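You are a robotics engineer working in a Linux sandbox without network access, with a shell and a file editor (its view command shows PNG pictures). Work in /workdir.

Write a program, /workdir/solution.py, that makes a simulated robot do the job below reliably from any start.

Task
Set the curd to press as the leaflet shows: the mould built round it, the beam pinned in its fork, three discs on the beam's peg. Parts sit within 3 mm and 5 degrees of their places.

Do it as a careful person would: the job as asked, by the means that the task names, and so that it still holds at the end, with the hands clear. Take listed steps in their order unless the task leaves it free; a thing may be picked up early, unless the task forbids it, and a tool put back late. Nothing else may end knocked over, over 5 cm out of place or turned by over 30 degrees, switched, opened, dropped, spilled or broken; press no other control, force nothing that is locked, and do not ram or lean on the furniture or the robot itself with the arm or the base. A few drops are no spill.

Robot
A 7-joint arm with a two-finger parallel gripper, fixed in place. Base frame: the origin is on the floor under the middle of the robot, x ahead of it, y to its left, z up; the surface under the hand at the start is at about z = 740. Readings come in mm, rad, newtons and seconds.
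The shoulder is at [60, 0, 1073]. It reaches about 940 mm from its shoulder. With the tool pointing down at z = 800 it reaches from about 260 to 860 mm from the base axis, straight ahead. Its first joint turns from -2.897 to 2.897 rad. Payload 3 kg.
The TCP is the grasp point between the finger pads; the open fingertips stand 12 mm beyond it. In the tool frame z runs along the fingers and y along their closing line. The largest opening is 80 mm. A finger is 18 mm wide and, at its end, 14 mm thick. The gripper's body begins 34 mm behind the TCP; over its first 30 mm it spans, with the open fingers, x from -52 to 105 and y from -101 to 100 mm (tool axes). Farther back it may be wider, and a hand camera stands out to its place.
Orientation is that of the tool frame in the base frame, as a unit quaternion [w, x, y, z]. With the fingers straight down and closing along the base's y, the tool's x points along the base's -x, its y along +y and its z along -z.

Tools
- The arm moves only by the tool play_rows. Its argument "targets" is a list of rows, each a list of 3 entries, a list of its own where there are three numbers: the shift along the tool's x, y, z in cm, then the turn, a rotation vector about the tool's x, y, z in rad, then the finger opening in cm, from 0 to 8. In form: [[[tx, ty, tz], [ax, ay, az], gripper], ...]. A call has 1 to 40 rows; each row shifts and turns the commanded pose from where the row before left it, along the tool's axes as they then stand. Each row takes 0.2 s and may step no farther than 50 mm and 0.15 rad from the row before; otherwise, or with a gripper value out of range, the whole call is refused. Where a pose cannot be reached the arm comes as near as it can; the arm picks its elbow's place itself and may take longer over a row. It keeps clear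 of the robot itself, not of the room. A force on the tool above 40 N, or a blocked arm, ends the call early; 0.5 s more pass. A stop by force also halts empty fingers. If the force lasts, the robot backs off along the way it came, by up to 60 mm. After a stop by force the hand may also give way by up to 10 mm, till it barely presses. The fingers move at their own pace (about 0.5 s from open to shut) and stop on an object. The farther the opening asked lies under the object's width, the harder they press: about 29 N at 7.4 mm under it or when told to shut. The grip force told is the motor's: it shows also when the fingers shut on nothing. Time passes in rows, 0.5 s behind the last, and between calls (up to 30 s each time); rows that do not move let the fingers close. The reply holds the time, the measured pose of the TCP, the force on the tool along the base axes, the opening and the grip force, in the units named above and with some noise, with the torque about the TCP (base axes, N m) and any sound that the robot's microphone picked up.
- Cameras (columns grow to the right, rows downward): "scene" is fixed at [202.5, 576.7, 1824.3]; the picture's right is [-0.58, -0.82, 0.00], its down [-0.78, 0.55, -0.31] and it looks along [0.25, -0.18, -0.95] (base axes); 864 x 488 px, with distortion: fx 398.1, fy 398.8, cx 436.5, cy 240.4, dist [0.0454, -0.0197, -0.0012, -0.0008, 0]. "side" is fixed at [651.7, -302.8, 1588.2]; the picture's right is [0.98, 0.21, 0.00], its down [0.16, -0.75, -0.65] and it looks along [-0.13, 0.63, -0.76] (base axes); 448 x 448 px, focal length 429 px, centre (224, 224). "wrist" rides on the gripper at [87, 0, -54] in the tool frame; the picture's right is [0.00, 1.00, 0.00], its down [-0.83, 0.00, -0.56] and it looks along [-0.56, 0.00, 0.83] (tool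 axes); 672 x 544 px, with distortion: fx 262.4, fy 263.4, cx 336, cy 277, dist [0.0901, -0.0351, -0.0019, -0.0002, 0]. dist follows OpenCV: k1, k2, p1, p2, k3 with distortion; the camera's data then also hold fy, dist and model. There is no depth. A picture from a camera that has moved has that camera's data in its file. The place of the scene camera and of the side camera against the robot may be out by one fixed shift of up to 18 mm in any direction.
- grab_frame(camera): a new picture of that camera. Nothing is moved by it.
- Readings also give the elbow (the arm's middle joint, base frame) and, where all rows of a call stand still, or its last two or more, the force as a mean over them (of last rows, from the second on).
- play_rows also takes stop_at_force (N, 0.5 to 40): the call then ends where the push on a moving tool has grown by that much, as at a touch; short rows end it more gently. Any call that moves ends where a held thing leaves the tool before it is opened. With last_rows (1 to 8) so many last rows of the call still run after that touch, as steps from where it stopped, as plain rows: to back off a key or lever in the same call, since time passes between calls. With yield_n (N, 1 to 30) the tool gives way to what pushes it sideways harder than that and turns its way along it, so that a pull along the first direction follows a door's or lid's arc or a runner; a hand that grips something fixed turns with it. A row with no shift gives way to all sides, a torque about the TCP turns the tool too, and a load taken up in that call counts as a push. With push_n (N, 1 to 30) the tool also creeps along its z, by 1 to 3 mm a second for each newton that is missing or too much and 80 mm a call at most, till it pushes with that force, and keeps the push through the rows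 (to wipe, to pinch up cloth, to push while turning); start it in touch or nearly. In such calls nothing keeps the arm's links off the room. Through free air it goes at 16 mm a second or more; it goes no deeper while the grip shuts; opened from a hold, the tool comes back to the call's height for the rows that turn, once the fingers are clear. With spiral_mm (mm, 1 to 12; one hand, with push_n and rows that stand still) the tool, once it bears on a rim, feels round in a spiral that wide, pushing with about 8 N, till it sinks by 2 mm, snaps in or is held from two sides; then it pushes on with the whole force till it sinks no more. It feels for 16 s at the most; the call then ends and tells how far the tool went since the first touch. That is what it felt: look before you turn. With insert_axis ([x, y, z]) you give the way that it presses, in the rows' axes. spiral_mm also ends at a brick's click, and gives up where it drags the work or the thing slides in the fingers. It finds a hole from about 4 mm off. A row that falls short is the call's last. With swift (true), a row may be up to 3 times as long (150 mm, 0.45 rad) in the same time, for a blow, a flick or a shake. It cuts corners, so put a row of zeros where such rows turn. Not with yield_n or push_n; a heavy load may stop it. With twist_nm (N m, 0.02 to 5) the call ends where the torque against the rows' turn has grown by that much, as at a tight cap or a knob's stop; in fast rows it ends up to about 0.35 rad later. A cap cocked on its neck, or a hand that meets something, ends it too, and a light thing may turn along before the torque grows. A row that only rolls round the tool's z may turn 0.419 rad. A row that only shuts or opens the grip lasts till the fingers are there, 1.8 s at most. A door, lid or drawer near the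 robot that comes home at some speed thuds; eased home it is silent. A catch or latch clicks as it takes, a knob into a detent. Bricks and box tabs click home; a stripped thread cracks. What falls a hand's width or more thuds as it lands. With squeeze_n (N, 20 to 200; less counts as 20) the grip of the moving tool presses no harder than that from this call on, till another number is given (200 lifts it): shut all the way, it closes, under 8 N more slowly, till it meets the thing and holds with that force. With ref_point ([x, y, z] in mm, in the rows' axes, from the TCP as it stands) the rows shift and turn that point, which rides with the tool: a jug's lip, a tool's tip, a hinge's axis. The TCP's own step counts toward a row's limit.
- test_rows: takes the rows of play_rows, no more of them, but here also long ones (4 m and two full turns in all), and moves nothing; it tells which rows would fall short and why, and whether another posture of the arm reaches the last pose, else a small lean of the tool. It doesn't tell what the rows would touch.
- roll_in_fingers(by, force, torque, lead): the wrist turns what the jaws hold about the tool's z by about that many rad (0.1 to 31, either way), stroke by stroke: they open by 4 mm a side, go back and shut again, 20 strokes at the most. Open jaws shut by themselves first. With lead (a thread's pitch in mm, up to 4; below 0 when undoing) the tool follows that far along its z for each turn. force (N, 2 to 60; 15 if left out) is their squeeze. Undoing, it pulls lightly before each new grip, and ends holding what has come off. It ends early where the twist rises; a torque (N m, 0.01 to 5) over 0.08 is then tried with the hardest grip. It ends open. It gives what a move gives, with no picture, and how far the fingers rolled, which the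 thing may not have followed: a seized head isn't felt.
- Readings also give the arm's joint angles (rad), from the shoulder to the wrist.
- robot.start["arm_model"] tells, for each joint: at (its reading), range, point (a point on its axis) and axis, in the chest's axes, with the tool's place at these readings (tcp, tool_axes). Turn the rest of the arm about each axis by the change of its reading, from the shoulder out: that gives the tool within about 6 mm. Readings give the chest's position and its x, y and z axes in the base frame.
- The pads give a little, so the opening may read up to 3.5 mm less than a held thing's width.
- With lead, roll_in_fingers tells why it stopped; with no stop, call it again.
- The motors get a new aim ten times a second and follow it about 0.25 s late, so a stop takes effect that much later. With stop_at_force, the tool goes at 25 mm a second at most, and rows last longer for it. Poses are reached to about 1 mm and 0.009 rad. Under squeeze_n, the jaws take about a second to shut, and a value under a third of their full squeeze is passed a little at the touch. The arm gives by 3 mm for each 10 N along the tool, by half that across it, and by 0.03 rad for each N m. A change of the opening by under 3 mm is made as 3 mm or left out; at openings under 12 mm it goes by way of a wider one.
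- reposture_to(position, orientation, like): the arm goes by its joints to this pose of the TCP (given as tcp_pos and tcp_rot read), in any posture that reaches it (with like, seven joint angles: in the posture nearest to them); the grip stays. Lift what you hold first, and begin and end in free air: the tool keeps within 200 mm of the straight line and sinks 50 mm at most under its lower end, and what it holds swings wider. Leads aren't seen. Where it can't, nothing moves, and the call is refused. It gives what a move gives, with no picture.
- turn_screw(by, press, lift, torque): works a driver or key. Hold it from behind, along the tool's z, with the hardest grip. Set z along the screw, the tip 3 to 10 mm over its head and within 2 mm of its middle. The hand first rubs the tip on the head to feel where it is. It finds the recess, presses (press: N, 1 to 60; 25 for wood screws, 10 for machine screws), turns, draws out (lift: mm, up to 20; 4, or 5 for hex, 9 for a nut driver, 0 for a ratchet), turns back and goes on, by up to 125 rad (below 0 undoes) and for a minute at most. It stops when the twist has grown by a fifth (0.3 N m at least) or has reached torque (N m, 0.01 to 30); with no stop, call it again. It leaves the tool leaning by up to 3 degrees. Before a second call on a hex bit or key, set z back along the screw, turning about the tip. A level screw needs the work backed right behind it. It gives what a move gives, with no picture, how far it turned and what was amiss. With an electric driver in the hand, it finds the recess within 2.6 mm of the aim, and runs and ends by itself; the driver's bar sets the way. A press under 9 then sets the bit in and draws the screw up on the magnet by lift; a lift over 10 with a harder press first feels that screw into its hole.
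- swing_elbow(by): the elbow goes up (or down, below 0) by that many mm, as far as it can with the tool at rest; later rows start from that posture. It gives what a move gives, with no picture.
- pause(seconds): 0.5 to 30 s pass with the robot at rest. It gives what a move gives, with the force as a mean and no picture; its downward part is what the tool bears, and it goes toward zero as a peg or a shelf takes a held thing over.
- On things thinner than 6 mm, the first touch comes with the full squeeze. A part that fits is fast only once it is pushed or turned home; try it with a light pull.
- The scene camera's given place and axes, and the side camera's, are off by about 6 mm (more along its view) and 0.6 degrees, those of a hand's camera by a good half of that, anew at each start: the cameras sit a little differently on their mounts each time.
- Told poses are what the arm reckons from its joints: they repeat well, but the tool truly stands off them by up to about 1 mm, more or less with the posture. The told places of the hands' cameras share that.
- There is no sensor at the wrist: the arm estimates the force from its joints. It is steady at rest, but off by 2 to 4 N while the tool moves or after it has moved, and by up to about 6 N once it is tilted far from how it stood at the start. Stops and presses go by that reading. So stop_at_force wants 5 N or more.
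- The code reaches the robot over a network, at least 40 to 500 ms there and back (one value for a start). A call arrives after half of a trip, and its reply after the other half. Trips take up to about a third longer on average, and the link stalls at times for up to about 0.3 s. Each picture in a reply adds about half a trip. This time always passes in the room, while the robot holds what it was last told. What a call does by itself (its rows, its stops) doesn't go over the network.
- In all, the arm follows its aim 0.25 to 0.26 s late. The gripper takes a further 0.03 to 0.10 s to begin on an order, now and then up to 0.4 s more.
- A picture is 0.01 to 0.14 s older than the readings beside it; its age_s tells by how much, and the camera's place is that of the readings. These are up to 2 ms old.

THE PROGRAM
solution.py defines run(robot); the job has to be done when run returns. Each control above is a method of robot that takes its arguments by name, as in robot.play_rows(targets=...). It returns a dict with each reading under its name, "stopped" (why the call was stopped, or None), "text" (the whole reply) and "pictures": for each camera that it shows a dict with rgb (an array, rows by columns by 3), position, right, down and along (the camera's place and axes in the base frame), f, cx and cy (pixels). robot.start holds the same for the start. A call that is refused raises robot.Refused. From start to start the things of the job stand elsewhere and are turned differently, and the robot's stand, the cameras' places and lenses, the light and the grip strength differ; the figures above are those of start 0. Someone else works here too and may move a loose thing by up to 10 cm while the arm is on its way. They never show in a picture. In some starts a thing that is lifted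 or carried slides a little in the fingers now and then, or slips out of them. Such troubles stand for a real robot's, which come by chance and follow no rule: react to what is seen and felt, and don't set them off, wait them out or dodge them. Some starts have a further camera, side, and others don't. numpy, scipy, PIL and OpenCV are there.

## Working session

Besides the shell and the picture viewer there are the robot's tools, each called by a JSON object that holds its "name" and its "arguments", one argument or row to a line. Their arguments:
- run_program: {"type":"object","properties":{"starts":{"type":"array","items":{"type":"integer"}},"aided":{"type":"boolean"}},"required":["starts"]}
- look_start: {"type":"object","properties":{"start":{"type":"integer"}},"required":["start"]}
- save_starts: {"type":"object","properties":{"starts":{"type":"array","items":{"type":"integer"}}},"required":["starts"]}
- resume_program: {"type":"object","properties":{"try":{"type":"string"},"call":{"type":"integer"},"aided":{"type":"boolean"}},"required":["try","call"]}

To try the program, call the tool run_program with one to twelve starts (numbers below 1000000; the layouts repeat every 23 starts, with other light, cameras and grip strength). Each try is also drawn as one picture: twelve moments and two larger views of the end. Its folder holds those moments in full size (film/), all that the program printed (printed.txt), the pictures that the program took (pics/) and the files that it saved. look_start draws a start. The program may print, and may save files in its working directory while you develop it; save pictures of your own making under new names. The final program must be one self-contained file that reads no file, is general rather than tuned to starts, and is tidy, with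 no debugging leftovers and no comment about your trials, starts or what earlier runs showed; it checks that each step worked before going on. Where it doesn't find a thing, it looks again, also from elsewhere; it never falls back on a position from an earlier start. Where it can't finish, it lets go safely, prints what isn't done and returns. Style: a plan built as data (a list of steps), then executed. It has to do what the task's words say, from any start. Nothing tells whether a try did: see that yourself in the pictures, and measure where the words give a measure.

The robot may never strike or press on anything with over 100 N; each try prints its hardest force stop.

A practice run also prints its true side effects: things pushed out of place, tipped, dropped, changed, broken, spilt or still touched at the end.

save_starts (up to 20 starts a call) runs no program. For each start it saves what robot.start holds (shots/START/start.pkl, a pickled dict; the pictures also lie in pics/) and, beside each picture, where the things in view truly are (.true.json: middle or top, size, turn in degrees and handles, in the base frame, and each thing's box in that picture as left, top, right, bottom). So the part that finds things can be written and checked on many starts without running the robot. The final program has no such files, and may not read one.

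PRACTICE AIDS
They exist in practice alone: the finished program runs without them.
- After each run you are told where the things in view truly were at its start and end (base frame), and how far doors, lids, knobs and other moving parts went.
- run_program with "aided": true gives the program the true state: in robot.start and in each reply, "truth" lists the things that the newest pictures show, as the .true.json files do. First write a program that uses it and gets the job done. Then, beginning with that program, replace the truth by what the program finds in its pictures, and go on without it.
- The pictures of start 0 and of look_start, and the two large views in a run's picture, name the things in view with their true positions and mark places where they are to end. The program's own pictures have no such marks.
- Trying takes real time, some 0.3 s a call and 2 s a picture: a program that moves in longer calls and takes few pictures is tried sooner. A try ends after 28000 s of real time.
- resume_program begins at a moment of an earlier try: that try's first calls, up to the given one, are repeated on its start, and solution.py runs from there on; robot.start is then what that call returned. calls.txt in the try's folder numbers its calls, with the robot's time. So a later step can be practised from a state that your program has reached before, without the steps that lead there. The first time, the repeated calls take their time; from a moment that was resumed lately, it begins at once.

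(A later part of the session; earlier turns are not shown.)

{"name": "run_program", "arguments": {
  "starts": [2,3,6,7,8],
  "aided": true
}}

```text
start 2: the program ran to its end; ended at 548 s after 282 calls; force stops 0; side effects: none; picture: runs/019_start2/film.png
truly, at the start (base frame, mm): whey beaker middle [580.0, 515.0, 762.0], turned 23.0 degrees; drain board middle [298.0, 766.0, 752.0], turned 29.0 degrees; short mould board middle [105.0, 624.0, 779.0], turned 47.0 degrees; short mould board middle [77.0, 650.0, 779.0], turned 47.0 degrees; curd bundle middle [424.0, 629.0, 762.0], turned 144.0 degrees; long mould board middle [49.0, 676.0, 776.0], turned 47.0 degrees; long mould board middle [21.0, 702.0, 776.0], turned 47.0 degrees; pressing board middle [514.0, 414.0, 755.0], turned -133.0 degrees; pressing peg middle [636.0, 140.0, 761.0], turned -115.0 degrees; press beam middle [221.0, 464.0, 774.0], turned -44.0 degrees; hinge pin middle [602.0, 218.0, 762.0], turned -55.0 degrees; iron disc middle [664.0, 351.0, 746.0], turned 151.0 degrees; iron disc middle [526.0, 170.0, 746.0], turned -27.0 degrees; iron disc middle [444.0, 306.0, 746.0], turned 163.0 degrees; pin rest middle [583.0, 241.0, 752.0], turned -55.0 degrees
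truly, at the end (base frame, mm): whey beaker middle [580.0, 508.0, 762.0], turned 23.0 degrees; drain board middle [344.0, 790.0, 752.0], turned 29.0 degrees; short mould board middle [107.0, 621.0, 780.0], turned 47.0 degrees; short mould board middle [91.0, 638.0, 785.0], turned 47.0 degrees; curd bundle middle [426.0, 633.0, 762.0], turned 143.0 degrees; long mould board middle [50.0, 675.0, 776.0], turned 47.0 degrees; long mould board middle [23.0, 701.0, 776.0], turned 47.0 degrees; pressing board middle [514.0, 415.0, 755.0], turned -133.0 degrees; pressing peg middle [626.0, 88.0, 751.0], turned 0.0 degrees; press beam middle [220.0, 464.0, 775.0], turned -43.0 degrees; hinge pin middle [603.0, 219.0, 762.0], turned -55.0 degrees; iron disc middle [664.0, 351.0, 746.0], turned 151.0 degrees; iron disc middle [526.0, 170.0, 746.0], turned -27.0 degrees; iron disc middle [444.0, 306.0, 746.0], turned 163.0 degrees; board rack middle [64.0, 662.0, 750.0], turned 47.0 degrees
ok

start 3: the program ran to its end; ended at 566 s after 288 calls; force stops 0; side effects: none; picture: runs/019_start3/film.png
truly, at the start (base frame, mm): whey beaker middle [740.0, 54.0, 762.0], turned -60.0 degrees; drain board middle [616.0, 476.0, 752.0], turned -9.0 degrees; short mould board middle [428.0, 485.0, 779.0], turned 5.0 degrees; short mould board middle [424.0, 523.0, 779.0], turned 5.0 degrees; curd bundle middle [658.0, 175.0, 762.0], turned 99.0 degrees; long mould board middle [421.0, 560.0, 776.0], turned 5.0 degrees; long mould board middle [417.0, 598.0, 776.0], turned 5.0 degrees; pressing board middle [629.0, -96.0, 755.0], turned 40.0 degrees; pressing peg middle [356.0, -268.0, 761.0], turned -125.0 degrees; press beam middle [342.0, 283.0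, 774.0], turned -90.0 degrees; hinge pin middle [427.0, -163.0, 762.0], turned -71.0 degrees; iron disc middle [376.0, -20.0, 746.0], turned 54.0 degrees; iron disc middle [507.0, -1.0, 746.0], turned -33.0 degrees; iron disc middle [478.0, -253.0, 746.0], turned -53.0 degrees; pin rest middle [416.0, -135.0, 752.0], turned -71.0 degrees
truly, at the end (base frame, mm): whey beaker middle [738.0, 53.0, 762.0], turned -60.0 degrees; drain board middle [616.0, 475.0, 752.0], turned -9.0 degrees; short mould board middle [426.0, 502.0, 785.0], turned 5.0 degrees; short mould board middle [424.0, 526.0, 780.0], turned 5.0 degrees; curd bundle middle [657.0, 176.0, 762.0], turned 98.0 degrees; long mould board middle [421.0, 561.0, 776.0], turned 5.0 degrees; long mould board middle [417.0, 598.0, 776.0], turned 5.0 degrees; pressing board middle [628.0, -96.0, 755.0], turned 40.0 degrees; pressing peg middle [375.0, -318.0, 751.0], turned -157.0 degrees; press beam middle [341.0, 284.0, 775.0], turned -89.0 degrees; hinge pin middle [438.0, -106.0, 762.0], turned -87.0 degrees; iron disc middle [376.0, -20.0, 746.0], turned 54.0 degrees; iron disc middle [507.0, -1.0, 746.0], turned -33.0 degrees; iron disc middle [478.0, -253.0, 746.0], turned -53.0 degrees; board rack middle [422.0, 542.0, 750.0], turned 5.0 degrees
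ok

start 6: the program ran to its end; ended at 634 s after 278 calls; force stops 0; side effects: none; picture: runs/019_start6/film.png
truly, at the start (base frame, mm): whey beaker middle [473.0, 628.0, 762.0], turned -26.0 degrees; drain board middle [348.0, 818.0, 752.0], turned -64.0 degrees; short mould board middle [172.0, 654.0, 779.0], turned 20.0 degrees; short mould board middle [159.0, 690.0, 779.0], turned 20.0 degrees; curd bundle middle [642.0, 463.0, 762.0], turned 158.0 degrees; long mould board middle [146.0, 726.0, 776.0], turned 20.0 degrees; long mould board middle [133.0, 761.0, 776.0], turned 20.0 degrees; pressing board middle [823.0, 359.0, 755.0], turned -33.0 degrees; pressing peg middle [592.0, 583.0, 761.0], turned -89.0 degrees; press beam middle [376.0, 353.0, 774.0], turned -43.0 degrees; hinge pin middle [715.0, 265.0, 762.0], turned -47.0 degrees; iron disc middle [740.0, 118.0, 746.0], turned 169.0 degrees; iron disc middle [547.0, 203.0, 746.0], turned 5.0 degrees; iron disc middle [525.0, 339.0, 746.0], turned -163.0 degrees
truly, at the end (base frame, mm): whey beaker middle [474.0, 624.0, 762.0], turned -26.0 degrees; drain board middle [348.0, 818.0, 752.0], turned -64.0 degrees; short mould board middle [171.0, 655.0, 779.0], turned 20.0 degrees; short mould board middle [157.0, 691.0, 779.0], turned 20.0 degrees; curd bundle middle [642.0, 462.0, 762.0], turned 158.0 degrees; long mould board middle [145.0, 728.0, 776.0], turned 20.0 degrees; long mould board middle [132.0, 763.0, 776.0], turned 20.0 degrees; pressing board middle [823.0, 358.0, 755.0], turned -30.0 degrees; pressing peg middle [608.0, 635.0, 751.0], turned -17.0 degrees; press beam middle [376.0, 354.0, 775.0], turned -43.0 degrees; hinge pin middle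 [715.0, 265.0, 762.0], turned -47.0 degrees; iron disc middle [740.0, 118.0, 746.0], turned 169.0 degrees; iron disc middle [547.0, 203.0, 746.0], turned 5.0 degrees; iron disc middle [525.0, 339.0, 746.0], turned -163.0 degrees; board rack middle [151.0, 709.0, 750.0], turned 20.0 degrees
ok

start 7: the program ran to its end; ended at 579 s after 276 calls; force stops 0; side effects: none; picture: runs/019_start7/film.png
truly, at the start (base frame, mm): whey beaker middle [495.0, 243.0, 762.0], turned 44.0 degrees; drain board middle [380.0, 775.0, 752.0], turned 63.0 degrees; short mould board middle [223.0, 646.0, 779.0], turned 58.0 degrees; short mould board middle [191.0, 666.0, 779.0], turned 58.0 degrees; curd bundle middle [570.0, 371.0, 762.0], turned -119.0 degrees; long mould board middle [158.0, 686.0, 776.0], turned 58.0 degrees; long mould board middle [126.0, 706.0, 776.0], turned 58.0 degrees; pressing board middle [663.0, 469.0, 755.0], turned 146.0 degrees; pressing peg middle [559.0, 205.0, 761.0], turned 126.0 degrees; press beam middle [346.0, 396.0, 774.0], turned -53.0 degrees; hinge pin middle [654.0, 211.0, 762.0], turned -54.0 degrees; iron disc middle [550.0, 553.0, 746.0], turned -132.0 degrees; iron disc middle [776.0, 259.0, 746.0], turned 3.0 degrees; iron disc middle [624.0, 103.0, 746.0], turned -24.0 degrees
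truly, at the end (base frame, mm): whey beaker middle [492.0, 241.0, 762.0], turned 43.0 degrees; drain board middle [380.0, 775.0, 752.0], turned 63.0 degrees; short mould board middle [219.0, 639.0, 779.0], turned 58.0 degrees; short mould board middle [190.0, 665.0, 779.0], turned 58.0 degrees; curd bundle middle [570.0, 371.0, 762.0], turned -119.0 degrees; long mould board middle [158.0, 685.0, 776.0], turned 58.0 degrees; long mould board middle [126.0, 706.0, 776.0], turned 58.0 degrees; pressing board middle [665.0, 469.0, 755.0], turned 144.0 degrees; pressing peg middle [592.0, 235.0, 751.0], turned 132.0 degrees; press beam middle [346.0, 396.0, 775.0], turned -53.0 degrees; hinge pin middle [744.0, 270.0, 748.0], turned 153.0 degrees; iron disc middle [550.0, 553.0, 746.0], turned -132.0 degrees; iron disc middle [776.0, 259.0, 746.0], turned 3.0 degrees; iron disc middle [624.0, 103.0, 746.0], turned -24.0 degrees; pin rest middle [635.0, 235.0, 752.0], turned -54.0 degrees; board rack middle [174.0, 675.0, 750.0], turned 58.0 degrees
ok

start 8: the program ran to its end; ended at 552 s after 260 calls; force stops 0; side effects: none; picture: runs/019_start8/film.png
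truly, at the start (base frame, mm): whey beaker middle [667.0, 493.0, 762.0], turned -85.0 degrees; drain board middle [379.0, 726.0, 752.0], turned 125.0 degrees; short mould board middle [178.0, 615.0, 779.0], turned 34.0 degrees; short mould board middle [156.0, 646.0, 779.0], turned 34.0 degrees; curd bundle middle [526.0, 365.0, 762.0], turned 53.0 degrees; long mould board middle [135.0, 678.0, 776.0], turned 34.0 degrees; long mould board middle [113.0, 709.0, 776.0], turned 34.0 degrees; pressing board middle [823.0, 398.0, 755.0], turned 19.0 degrees; pressing peg middle [482.0, 210.0, 761.0], turned 174.0 degrees; press beam middle [312.0, 316.0, 774.0], turned -44.0 degrees; hinge pin middle [604.0, 139.0, 762.0], turned -54.0 degrees; iron disc middle [639.0, 326.0, 746.0], turned -78.0 degrees; iron disc middle [759.0, 124.0, 746.0], turned -176.0 degrees; iron disc middle [658.0, 66.0, 746.0], turned 157.0 degrees
truly, at the end (base frame, mm): whey beaker middle [660.0, 487.0, 762.0], turned -84.0 degrees; drain board middle [379.0, 725.0, 752.0], turned 125.0 degrees; short mould board middle [176.0, 617.0, 779.0], turned 35.0 degrees; short mould board middle [145.0, 664.0, 785.0], turned 35.0 degrees; curd bundle middle [527.0, 362.0, 762.0], turned 52.0 degrees; long mould board middle [132.0, 682.0, 776.0], turned 35.0 degrees; long mould board middle [112.0, 711.0, 776.0], turned 35.0 degrees; pressing board middle [825.0, 388.0, 755.0], turned 23.0 degrees; pressing peg middle [499.0, 160.0, 751.0], turned -161.0 degrees; press beam middle [311.0, 314.0, 775.0], turned -45.0 degrees; hinge pin middle [634.0, 263.0, 748.0], turned -158.0 degrees; iron disc middle [639.0, 326.0, 746.0], turned -78.0 degrees; iron disc middle [759.0, 124.0, 746.0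], turned -176.0 degrees; iron disc middle [658.0, 66.0, 746.0], turned 157.0 degrees; board rack middle [144.0, 664.0, 750.0], turned 35.0 degrees
ok
```

```bash
cd /workdir && ls && wc -l src/*.py && cat build.sh mk.sh && cat src/a_geo.py src/b_parts.py
```

```text
base.py
build.sh
cam.py
collect.py
cstat.py
dbg.py
dev.py
ed.py
leaf.py
lg.sh
meas.pkl
meas.py
meas2.pkl
meas2.py
mk.sh
mont.py
pics
py
runs
shots
solution.py
src
start0
t_find.py
t_plan.py
t_state.py
t_stops.py
tr.py
traces.py
v
  231 src/a_geo.py
  122 src/b_parts.py
  245 src/c_view.py
  158 src/d_find.py
  176 src/e_arm.py
  190 src/f_plan.py
  179 src/g_room.py
  310 src/h_job.py
 1611 total
#!/bin/sh
cd /workdir; cat src/[a-h]_*.py $@ > solution.py; python3 -c "import ast;ast.parse(open('solution.py').read())" && wc -l solution.py
#!/bin/sh
# usage: mk.sh [run step [laststep]]  -> dev build
cd /workdir
if [ -n "$1" ] && [ "$1" != "-" ]; then echo "CFG['resume']=('/workdir/runs/$1/state$2.pkl',$2)" > /tmp/cfg.py; python3 -c "import pickle;print('call',pickle.load(open('/workdir/runs/$1/state$2.pkl','rb'))['n'])"; else : > /tmp/cfg.py; fi
[ -n "$3" ] && echo "CFG['steps']=$3" >> /tmp/cfg.py
./build.sh dbg.py traces.py /tmp/cfg.py
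import cv2
import numpy as np
from scipy.spatial.transform import Rotation

# ---------------------------------------------------------------- poses (4 x 4 matrices, mm and rad)


def unit(v):
    v = np.asarray(v, float)
    return v / np.maximum(np.linalg.norm(v, axis=-1, keepdims=True), 1e-12)


def wrap(angle, period=2 * np.pi):
    return (angle + period / 2) % period - period / 2


def frame(pos=(0, 0, 0), rot=(0, 0, 0)):
    """Pose from a position and a rotation vector or matrix."""
    T = np.eye(4)
    rot = np.asarray(rot, float)
    T[:3, :3] = rot if rot.ndim == 2 else cv2.Rodrigues(rot)[0]
    T[:3, 3] = pos
    return T


def flat(x, y, z, yaw=0.0):
    return frame((x, y, z), (0, 0, yaw))


def inv(T):
    return frame(-T[:3, :3].T @ T[:3, 3], T[:3, :3].T)


def apply(T, points):
    return np.asarray(points, float) @ T[:3, :3].T + T[:3, 3]


def rotvec(R):
    return Rotation.from_matrix(R[:3, :3]).as_rotvec()


def yaw_of(T):
    return np.arctan2(T[1, 0] - T[0, 1], T[0, 0] + T[1, 1])


def shifted(T, by):
    return frame(T[:3, 3] + by, T[:3, :3])


def raised(T, dz):
    return shifted(T, (0, 0, dz))


def nudged(T, step):
    """T moved by step[:3] and turned about its own origin by step[3:], both in the outer axes."""
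    return frame(T[:3, 3] + step[:3], frame(rot=step[3:])[:3, :3] @ T[:3, :3])


def offset(T, ref):
    """The step by which ref has to be nudged to become T."""
    return np.r_[T[:3, 3] - ref[:3, 3], rotvec(T[:3, :3] @ ref[:3, :3].T)]


# ---------------------------------------------------------------- shapes


class Round:
    """A cylinder or cone from `foot` along a coordinate axis."""

    def __init__(self, foot, length, radius, top_radius=None, axis=2):
        self.foot, self.length = np.array(foot, float), length
        self.radii = (radius, radius if top_radius is None else top_radius)
        self.axis, self.u, self.v = np.roll(np.eye(3), -axis, 0)

    def depth(self, P):
        """Signed distance, below zero inside."""
        d = P - self.foot
        h = d @ self.axis
        radius = np.interp(h, (0, self.length), self.radii)
        return outside(np.stack([np.hypot(d @ self.u, d @ self.v) - radius,
                                 np.abs(h - self.length / 2) - self.length / 2], -1))

    def rims(self):
        """Points, tangents and two cross directions of both end circles."""
        for h, radius in zip((0, self.length), self.radii):
            a = np.linspace(0, 2 * np.pi, int(np.clip(round(radius / 2) * 6, 24, 72)), endpoint=False)
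            out = np.outer(np.cos(a), self.u) + np.outer(np.sin(a), self.v)
            yield self.foot + h * self.axis + radius * out, np.cross(self.axis, out), out, self.axis + 0 * out

    def outline(self, eye):
        """Points and tangents of the two side lines seen from `eye`."""
        d = eye - self.foot
        radius, slope = self.radii[0], (self.radii[1] - self.radii[0]) / self.length
        ratio = (radius + slope * (d @ self.axis)) / max(np.hypot(d @ self.u, d @ self.v), 1e-6)
        h = np.linspace(0.1, 0.9, int(self.length / 2.5) + 2) * self.length
        for side in (-1, 1) if abs(ratio) < 1 else ():
            a = np.arctan2(d @ self.v, d @ self.u) + side * np.arccos(ratio)
            out = np.cos(a) * self.u + np.sin(a) * self.v
            line = self.axis + slope * out
            yield self.foot + radius * out + np.outer(h, line), unit(line) + 0 * h[:, None]

    def entry(self, eye, rays, shrink):
        """Where each ray enters and leaves, in ray lengths."""
        e = eye - self.foot
        eu, ev, eh = e @ self.u, e @ self.v, e @ self.axis
        du, dv, dh = rays @ self.u, rays @ self.v, rays @ self.axis + 1e-9
        a, b = du * du + dv * dv + 1e-9, eu * du + ev * dv
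        disc = b * b - a * (eu * eu + ev * ev - (min(self.radii) - shrink) ** 2)
        root = np.sqrt(np.maximum(disc, 0))
        h0, h1 = (shrink - eh) / dh, (self.length - shrink - eh) / dh
        return (np.maximum((-b - root) / a, np.minimum(h0, h1)),
                np.where(disc > 0, np.minimum((root - b) / a, np.maximum(h0, h1)), -np.inf))


def outside(q):
    return np.linalg.norm(np.maximum(q, 0), axis=-1) + np.minimum(q.max(-1), 0)


class Shape:
    """Boxes (x0, x1, y0, y1, z0, z1) and rounds, less round holes."""

    def __init__(self, boxes=(), rounds=(), holes=(), spacing=3.0):
        spans = np.sort(np.array(boxes, float).reshape(-1, 3, 2), 2)
        self.lo, self.hi = spans[:, :, 0], spans[:, :, 1]
        self.rounds, self.holes, self.spacing = list(rounds), list(holes), spacing
        lines = list(self.lines())
        P, tangent, u, v = (np.vstack(part) for part in zip(*lines))
        line = np.concatenate([np.full(len(found[0]), i) for i, found in enumerate(lines)])
        filled = sum(self.depth(P + 0.2 * (a * u + b * v)) < 0 for a in (-1, 1) for b in (-1, 1))
        sharp = filled % 2 == 1
        self.points, self.tangents, self.line = P[sharp], tangent[sharp], line[sharp]
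        self.convex = filled[sharp] == 1
        self.bounds = np.array([P.min(0), P.max(0)])
        self.centre = self.bounds.mean(0)
        self.radius = np.linalg.norm(P - self.centre, axis=1).max()

    def lines(self):
        for lo, hi in zip(self.lo, self.hi):
            for k in range(3):
                along, u, v = np.roll(np.eye(3), -k, 0)
                n = max(2, int(round((hi[k] - lo[k]) / self.spacing)))
                steps = (np.arange(n)[:, None] + 0.5) / n * along
                for corner in (0 * u, u, v, u + v):
                    yield lo + (steps + corner) * (hi - lo), along + 0 * steps, u + 0 * steps, v + 0 * steps
        for piece in self.rounds + self.holes:
            yield from piece.rims()

    def depth(self, P, solid=False):
        """Signed distance of points from the surface, below zero inside; `solid` fills the holes."""
        d = np.full(len(P), np.inf)
        if len(self.lo):
            d = outside(np.abs(P[:, None] - (self.lo + self.hi) / 2) - (self.hi - self.lo) / 2).min(1)
        for piece in self.rounds:
            d = np.minimum(d, piece.depth(P))
        for hole in () if solid else self.holes:
            d = np.maximum(d, -hole.depth(P))
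        return d

    def edges(self, eye):
        """Points, tangents, line numbers and convexity of all creases and of the outlines seen from `eye`."""
        parts = [(self.points, self.tangents, self.line, self.convex)]
        for piece in self.rounds:
            for P, tangent in piece.outline(eye):
                parts.append((P, tangent, np.full(len(P), 1000 + len(parts)), np.ones(len(P), bool)))
        return [np.concatenate(part) for part in zip(*parts)]

    def hit(self, eye, rays, shrink=0.0):
        """How many ray lengths from `eye` each ray meets the shape; inf where it misses."""
        first = np.full(len(rays), np.inf)
        aim = self.centre - eye
        near = np.flatnonzero((unit(rays) @ aim) ** 2 > aim @ aim - self.radius ** 2)
        rays, spans = rays[near], []
        for lo, hi in zip(self.lo + shrink, self.hi - shrink):
            a, b = (lo - eye)[:, None] / (rays.T + 1e-9), (hi - eye)[:, None] / (rays.T + 1e-9)
            spans.append((np.minimum(a, b).max(0), np.maximum(a, b).min(0)))
        spans += [piece.entry(eye, rays, shrink) for piece in self.rounds]
        for enter, leave in spans:
            first[near] = np.minimum(first[near], np.where((enter < leave) & (enter > 0), enter, np.inf))
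        return first


class Cushion(Shape):
    """A box with rounded edges, which shows nothing but its outline."""

    def __init__(self, box, rounding):
        super().__init__([box])
        inward = np.tile((rounding, -rounding), 3)
        self.rounding, self.core, self.body = rounding, Shape([box + inward]), Shape([box + 0.3 * inward])

    def edges(self, eye):
        core = self.core
        out = unit(np.cross(core.tangents, core.points - eye))
        P = core.points + self.rounding * out * np.sign((out * (core.points - core.centre)).sum(1))[:, None]
        on_outline = core.depth(P) > 0.999 * self.rounding
        return P[on_outline], core.tangents[on_outline], core.line[on_outline], core.convex[on_outline]

    def hit(self, eye, rays, shrink=0.0):
        return self.body.hit(eye, rays, shrink)


class Group:
    """Several shapes that keep their places to each other, in the frame `pose`."""

    def __init__(self, bodies, pose):
        self.parts = [(shape, inv(pose) @ T) for shape, T in bodies]

    def edges(self, eye):
        found = []
        for i, (shape, T) in enumerate(self.parts):
            P, tangents, line, convex = shape.edges(apply(inv(T), eye))
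            found.append((apply(T, P), tangents @ T[:3, :3].T, line + 2000 * i, convex))
        return [np.concatenate(part) for part in zip(*found)]

    def hit(self, eye, rays, shrink=0.0):
        return np.min([shape.hit(apply(inv(T), eye), rays @ T[:3, :3], shrink) for shape, T in self.parts], 0)


def gap(shape, pose, other, other_pose, far):
    """The least distance between two shapes, below zero if they overlap; at most `far`."""
    apart = pose[:3, :3] @ shape.centre + pose[:3, 3] - other_pose[:3, :3] @ other.centre - other_pose[:3, 3]
    if apart @ apart > (shape.radius + other.radius + far) ** 2:
        return far
    T = inv(other_pose) @ pose
    for a, b, into in ((shape, other, T), (other, shape, inv(T))):
        P = apply(into, a.points)
        P = P[((P > b.bounds[0] - far) & (P < b.bounds[1] + far)).all(1)]
        if len(P):
            far = min(far, b.depth(P, solid=True).min())
    return far


# ---------------------------------------------------------------- the kit
# The press's frame has its origin on the table under the middle of the plinth, x from the post toward
# the discs and y away from the beaker. A part's frame is turned as the part lies in the finished press.


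def both(box, axis):
    """A box and its mirror image."""
    mirror = list(box)
    mirror[2 * axis], mirror[2 * axis + 1] = -box[2 * axis + 1], -box[2 * axis]
    return [box, tuple(mirror)]


class Kind:
    """A sort of thing. It looks the same after 1 / `symmetry` of a turn (None: any); `patch` has its colour."""

    def __init__(self, name, shape, colour, symmetry=1, patch=None):
        self.name, self.shape, self.colour, self.patch = name, shape, colour, patch or shape
        self.round, self.symmetry = symmetry is None, symmetry or 1
        low, high = self.patch.bounds
        P = np.random.default_rng(0).uniform(low, high, (4000, 3))
        self.core = P[self.patch.depth(P, solid=True) < -1][:150]


TABLE_Z = 740.0
PLINTH_Z, RECESS_Y, RECESS_Z = 56.0, -93.6, 6.0
HINGE = np.array([-160.2, 0, 184.3])
FORK_HALF, FORK_TOP = 20.3, 203.0
GROOVE_X, GROOVE_Z, FLOOR_Z, SLOT_Y = 49.0, 5.5, 12.4, 32.0
CURD_H, LID_H, SPIGOT_H, PEG_H, DISC_H = 44.0, 30.0, 12.5, 42.3, 12.0
BEAM_H, BEAM_HOLE, BEAM_PEG_X, BEAM_PEG_H = 21.8, np.array([-145.0, 0, 11.5]), 140.0, 45.5
PIN_HEAD, PIN_SHANK = 17.0, 45.0
RACK_SLOTS, RACK_FLOOR = (-57, -19, 19, 57), 6.0
CRADLE, REST_HOLE = flat(30, -25, 22), np.array([-25.0, 0, 18.0])

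PRESS = Kind("press", Shape(
    [(-189.8, 100, -125, 70, 0, 13.8), (-81.8, 81.8, -61.8, 61.8, 13.8, PLINTH_Z),
     *both((76, 81.8, -61.8, 61.8, PLINTH_Z, 62.4), 0), (-76, 76, 56, 61.8, PLINTH_Z, 62.4),
     *both((20.5, 76, -61.8, -56, PLINTH_Z, 62.4), 0), (-178, -142.3, -FORK_HALF, FORK_HALF, 13.8, 172.5),
     *both((-178, -142.3, 8.7, FORK_HALF, 172.5, FORK_TOP), 1)],
    [Round((x, y, 13.8), 0.6, 3.8) for x in (-178, 90) for y in (-113, 58)],
    [Round((0, RECESS_Y, RECESS_Z), 13.8 - RECESS_Z, 23.7),
     Round(HINGE - (0, FORK_HALF, 0), 2 * FORK_HALF, 4.2, axis=1)], spacing=4.0), "wood")
BEAKER = Kind("beaker", Shape([], [Round((0, 0, 0), 44, 21.8, 26)], [Round((0, 0, 3), 41, 19.8, 23.5)]), "blue", None)
DRAIN = Kind("drain board", Shape(
    [(-75, 75, -55, 55, 0, GROOVE_Z), (-44.6, 44.6, -45.4, 45.4, GROOVE_Z, FLOOR_Z),
     *both((53.4, 69, -45.4, 45.4, GROOVE_Z, FLOOR_Z), 0), *both((-69, 69, 45.4, 49, GROOVE_Z, FLOOR_Z), 1),
     *both((69, 75, -55, 55, GROOVE_Z, 24.2), 0),
     (-69, 69, 49, 55, GROOVE_Z, 24.2), *both((9, 69, -55, -49, GROOVE_Z, 24.2), 0),
     (-9, 9, -55, -49, GROOVE_Z, FLOOR_Z), (-9, 9, -77.8, -55, 4, 10.4),
     *both((9, 13, -77.8, -55, 4, 18.3), 0)]), "pine")
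SHORT = Kind("short board", Shape(
    [(-45, 45, -4, 4, 0, 35.8), (-27.45, 27.45, -4, 4, 35.8, 66.2), *both((36.55, 45, -4, 4, 35.8, 66.2), 0)],
    spacing=2.0), "brown", 2)
LONG = Kind("long board", Shape(
    [(-63, 63, -4, 4, 30, 59.3), (-44.5, 44.5, -4, 4, 0, 30), *both((53.5, 63, -4, 4, 0, 30), 0)],
    spacing=2.0), "pine", 2)
CURD = Kind("curd", Cushion((-41.9, 41.9, -25, 25, 0.2, 43.3), 5.6), "cloth", 2)
LID = Kind("pressing board", Shape([(-44, 44, -27, 27, 0, 12)], [Round((0, 0, 12), LID_H - 12, 14)],
                                   [Round((0, 0, 16), LID_H - 16, 7.2)]), "pine", 2)
PEG = Kind("pressing peg", Shape([], [Round((0, 0, 0), SPIGOT_H, 5.8),
                                      Round((0, 0, SPIGOT_H), PEG_H - SPIGOT_H, 10.8)]), "brown", None)
BEAM = Kind("beam", Shape([(-160, 160, -8, 8, 0, BEAM_H)],
                          [Round((BEAM_PEG_X, 0, BEAM_H), BEAM_PEG_H - 4, 5),
                           Round((BEAM_PEG_X, 0, BEAM_H + BEAM_PEG_H - 4), 4, 4.9, 3.6)],
                          [Round(BEAM_HOLE - (0, 8, 0), 16, 4.3, axis=1)]), "pine")
PIN = Kind("hinge pin", Shape([], [Round((0, -PIN_HEAD, 0), PIN_HEAD, 9.4, axis=1),
                                   Round((0, 0, 0), PIN_SHANK - 3, 3.8, axis=1),
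                                   Round((0, PIN_SHANK - 3, 0), 3, 3.7, 2.2, axis=1)]), "red",
           patch=Shape([], [Round((0, -PIN_HEAD, 0), PIN_HEAD, 9.4, axis=1)]))
DISC = Kind("disc", Shape([], [Round((0, 0, 0), DISC_H, 25.9)], [Round((0, 0, 0), DISC_H, 6)]), "iron", None)
RACK = Kind("board rack", Shape(
    [(-72, 72, -71.4, 71.4, 0, RACK_FLOOR), *both((64.3, 72, -71.4, 71.4, RACK_FLOOR, 19.3), 0),
     (-64.3, 64.3, -14.1, 14.1, RACK_FLOOR, 19.3), *both((-64.3, 64.3, 23.9, 52.1, RACK_FLOOR, 19.3), 1),
     *both((-64.3, 64.3, 61.9, 71.4, RACK_FLOOR, 19.3), 1)], spacing=4.0), "wood", 2)
REST = Kind("pin rest", Shape(
    [(-50, 50, -22, 22, 0, 17.8), (21.2, 25.1, -22, 22, 17.8, 23.7), (34.9, 38.8, -22, 22, 17.8, 23.7),
     (25.3, 34.7, -43.7, -22, 0, 12.7)], [], [Round(REST_HOLE - (0, 0, 13), 12.8, 8)]), "brown")
LEAFLET = Kind("leaflet", Shape([(-211, 211, 0, 3, 0, 300)], spacing=10.0), "paper")
LEAFLET_LEAN = frame((0, 0, 3), (-0.52, 0, 0))
CONTENTS = {RACK: [(kind, flat(0, y, RACK_FLOOR)) for kind, y in zip((SHORT, SHORT, LONG, LONG), RACK_SLOTS)],
            REST: [(PIN, CRADLE)]}


def lowest(shape, pose):
    return (shape.points @ pose[2, :3]).min() + pose[2, 3]


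def lying(kind, *turns):
    """The kind's poses on a level surface at height 0 when it is turned by each of the rotation vectors (degrees)."""
    return [raised(T, -lowest(kind.shape, T)) for T in (frame(rot=np.radians(turn)) for turn in turns)]


# How each part can come to rest. From each of these ways, one turn in the hand leads to the one before it.
UPRIGHT = np.eye(4)
LIES = {
    BEAKER: [UPRIGHT, *lying(BEAKER, (0, 84.5, 0), (0, 180, 0))],
    DRAIN: [UPRIGHT],
    SHORT: [UPRIGHT, *lying(SHORT, (0, 90, 0), (90, 0, 0))],
    LONG: [UPRIGHT, *lying(LONG, (0, 90, 0), (90, 0, 0))],
    CURD: [UPRIGHT],
    LID: [UPRIGHT],
    PEG: [UPRIGHT, *lying(PEG, (0, 90, 0), (0, 180, 0))],
    BEAM: [UPRIGHT],
    PIN: lying(PIN, (-7.6, 0, 0), (90, 0, 0)),
    DISC: [UPRIGHT],
}


class Body:
    """A thing in the room with its believed pose. `holder` is the thing that it stands in."""

    def __init__(self, kind, pose, built=False, holder=None):
        self.kind, self.shape, self.pose, self.built, self.holder = kind, kind.shape, pose, built, holder

    def __iter__(self):
        return iter((self.shape, self.pose))

    @property
    def middle(self):
        return apply(self.pose, self.shape.centre)
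```

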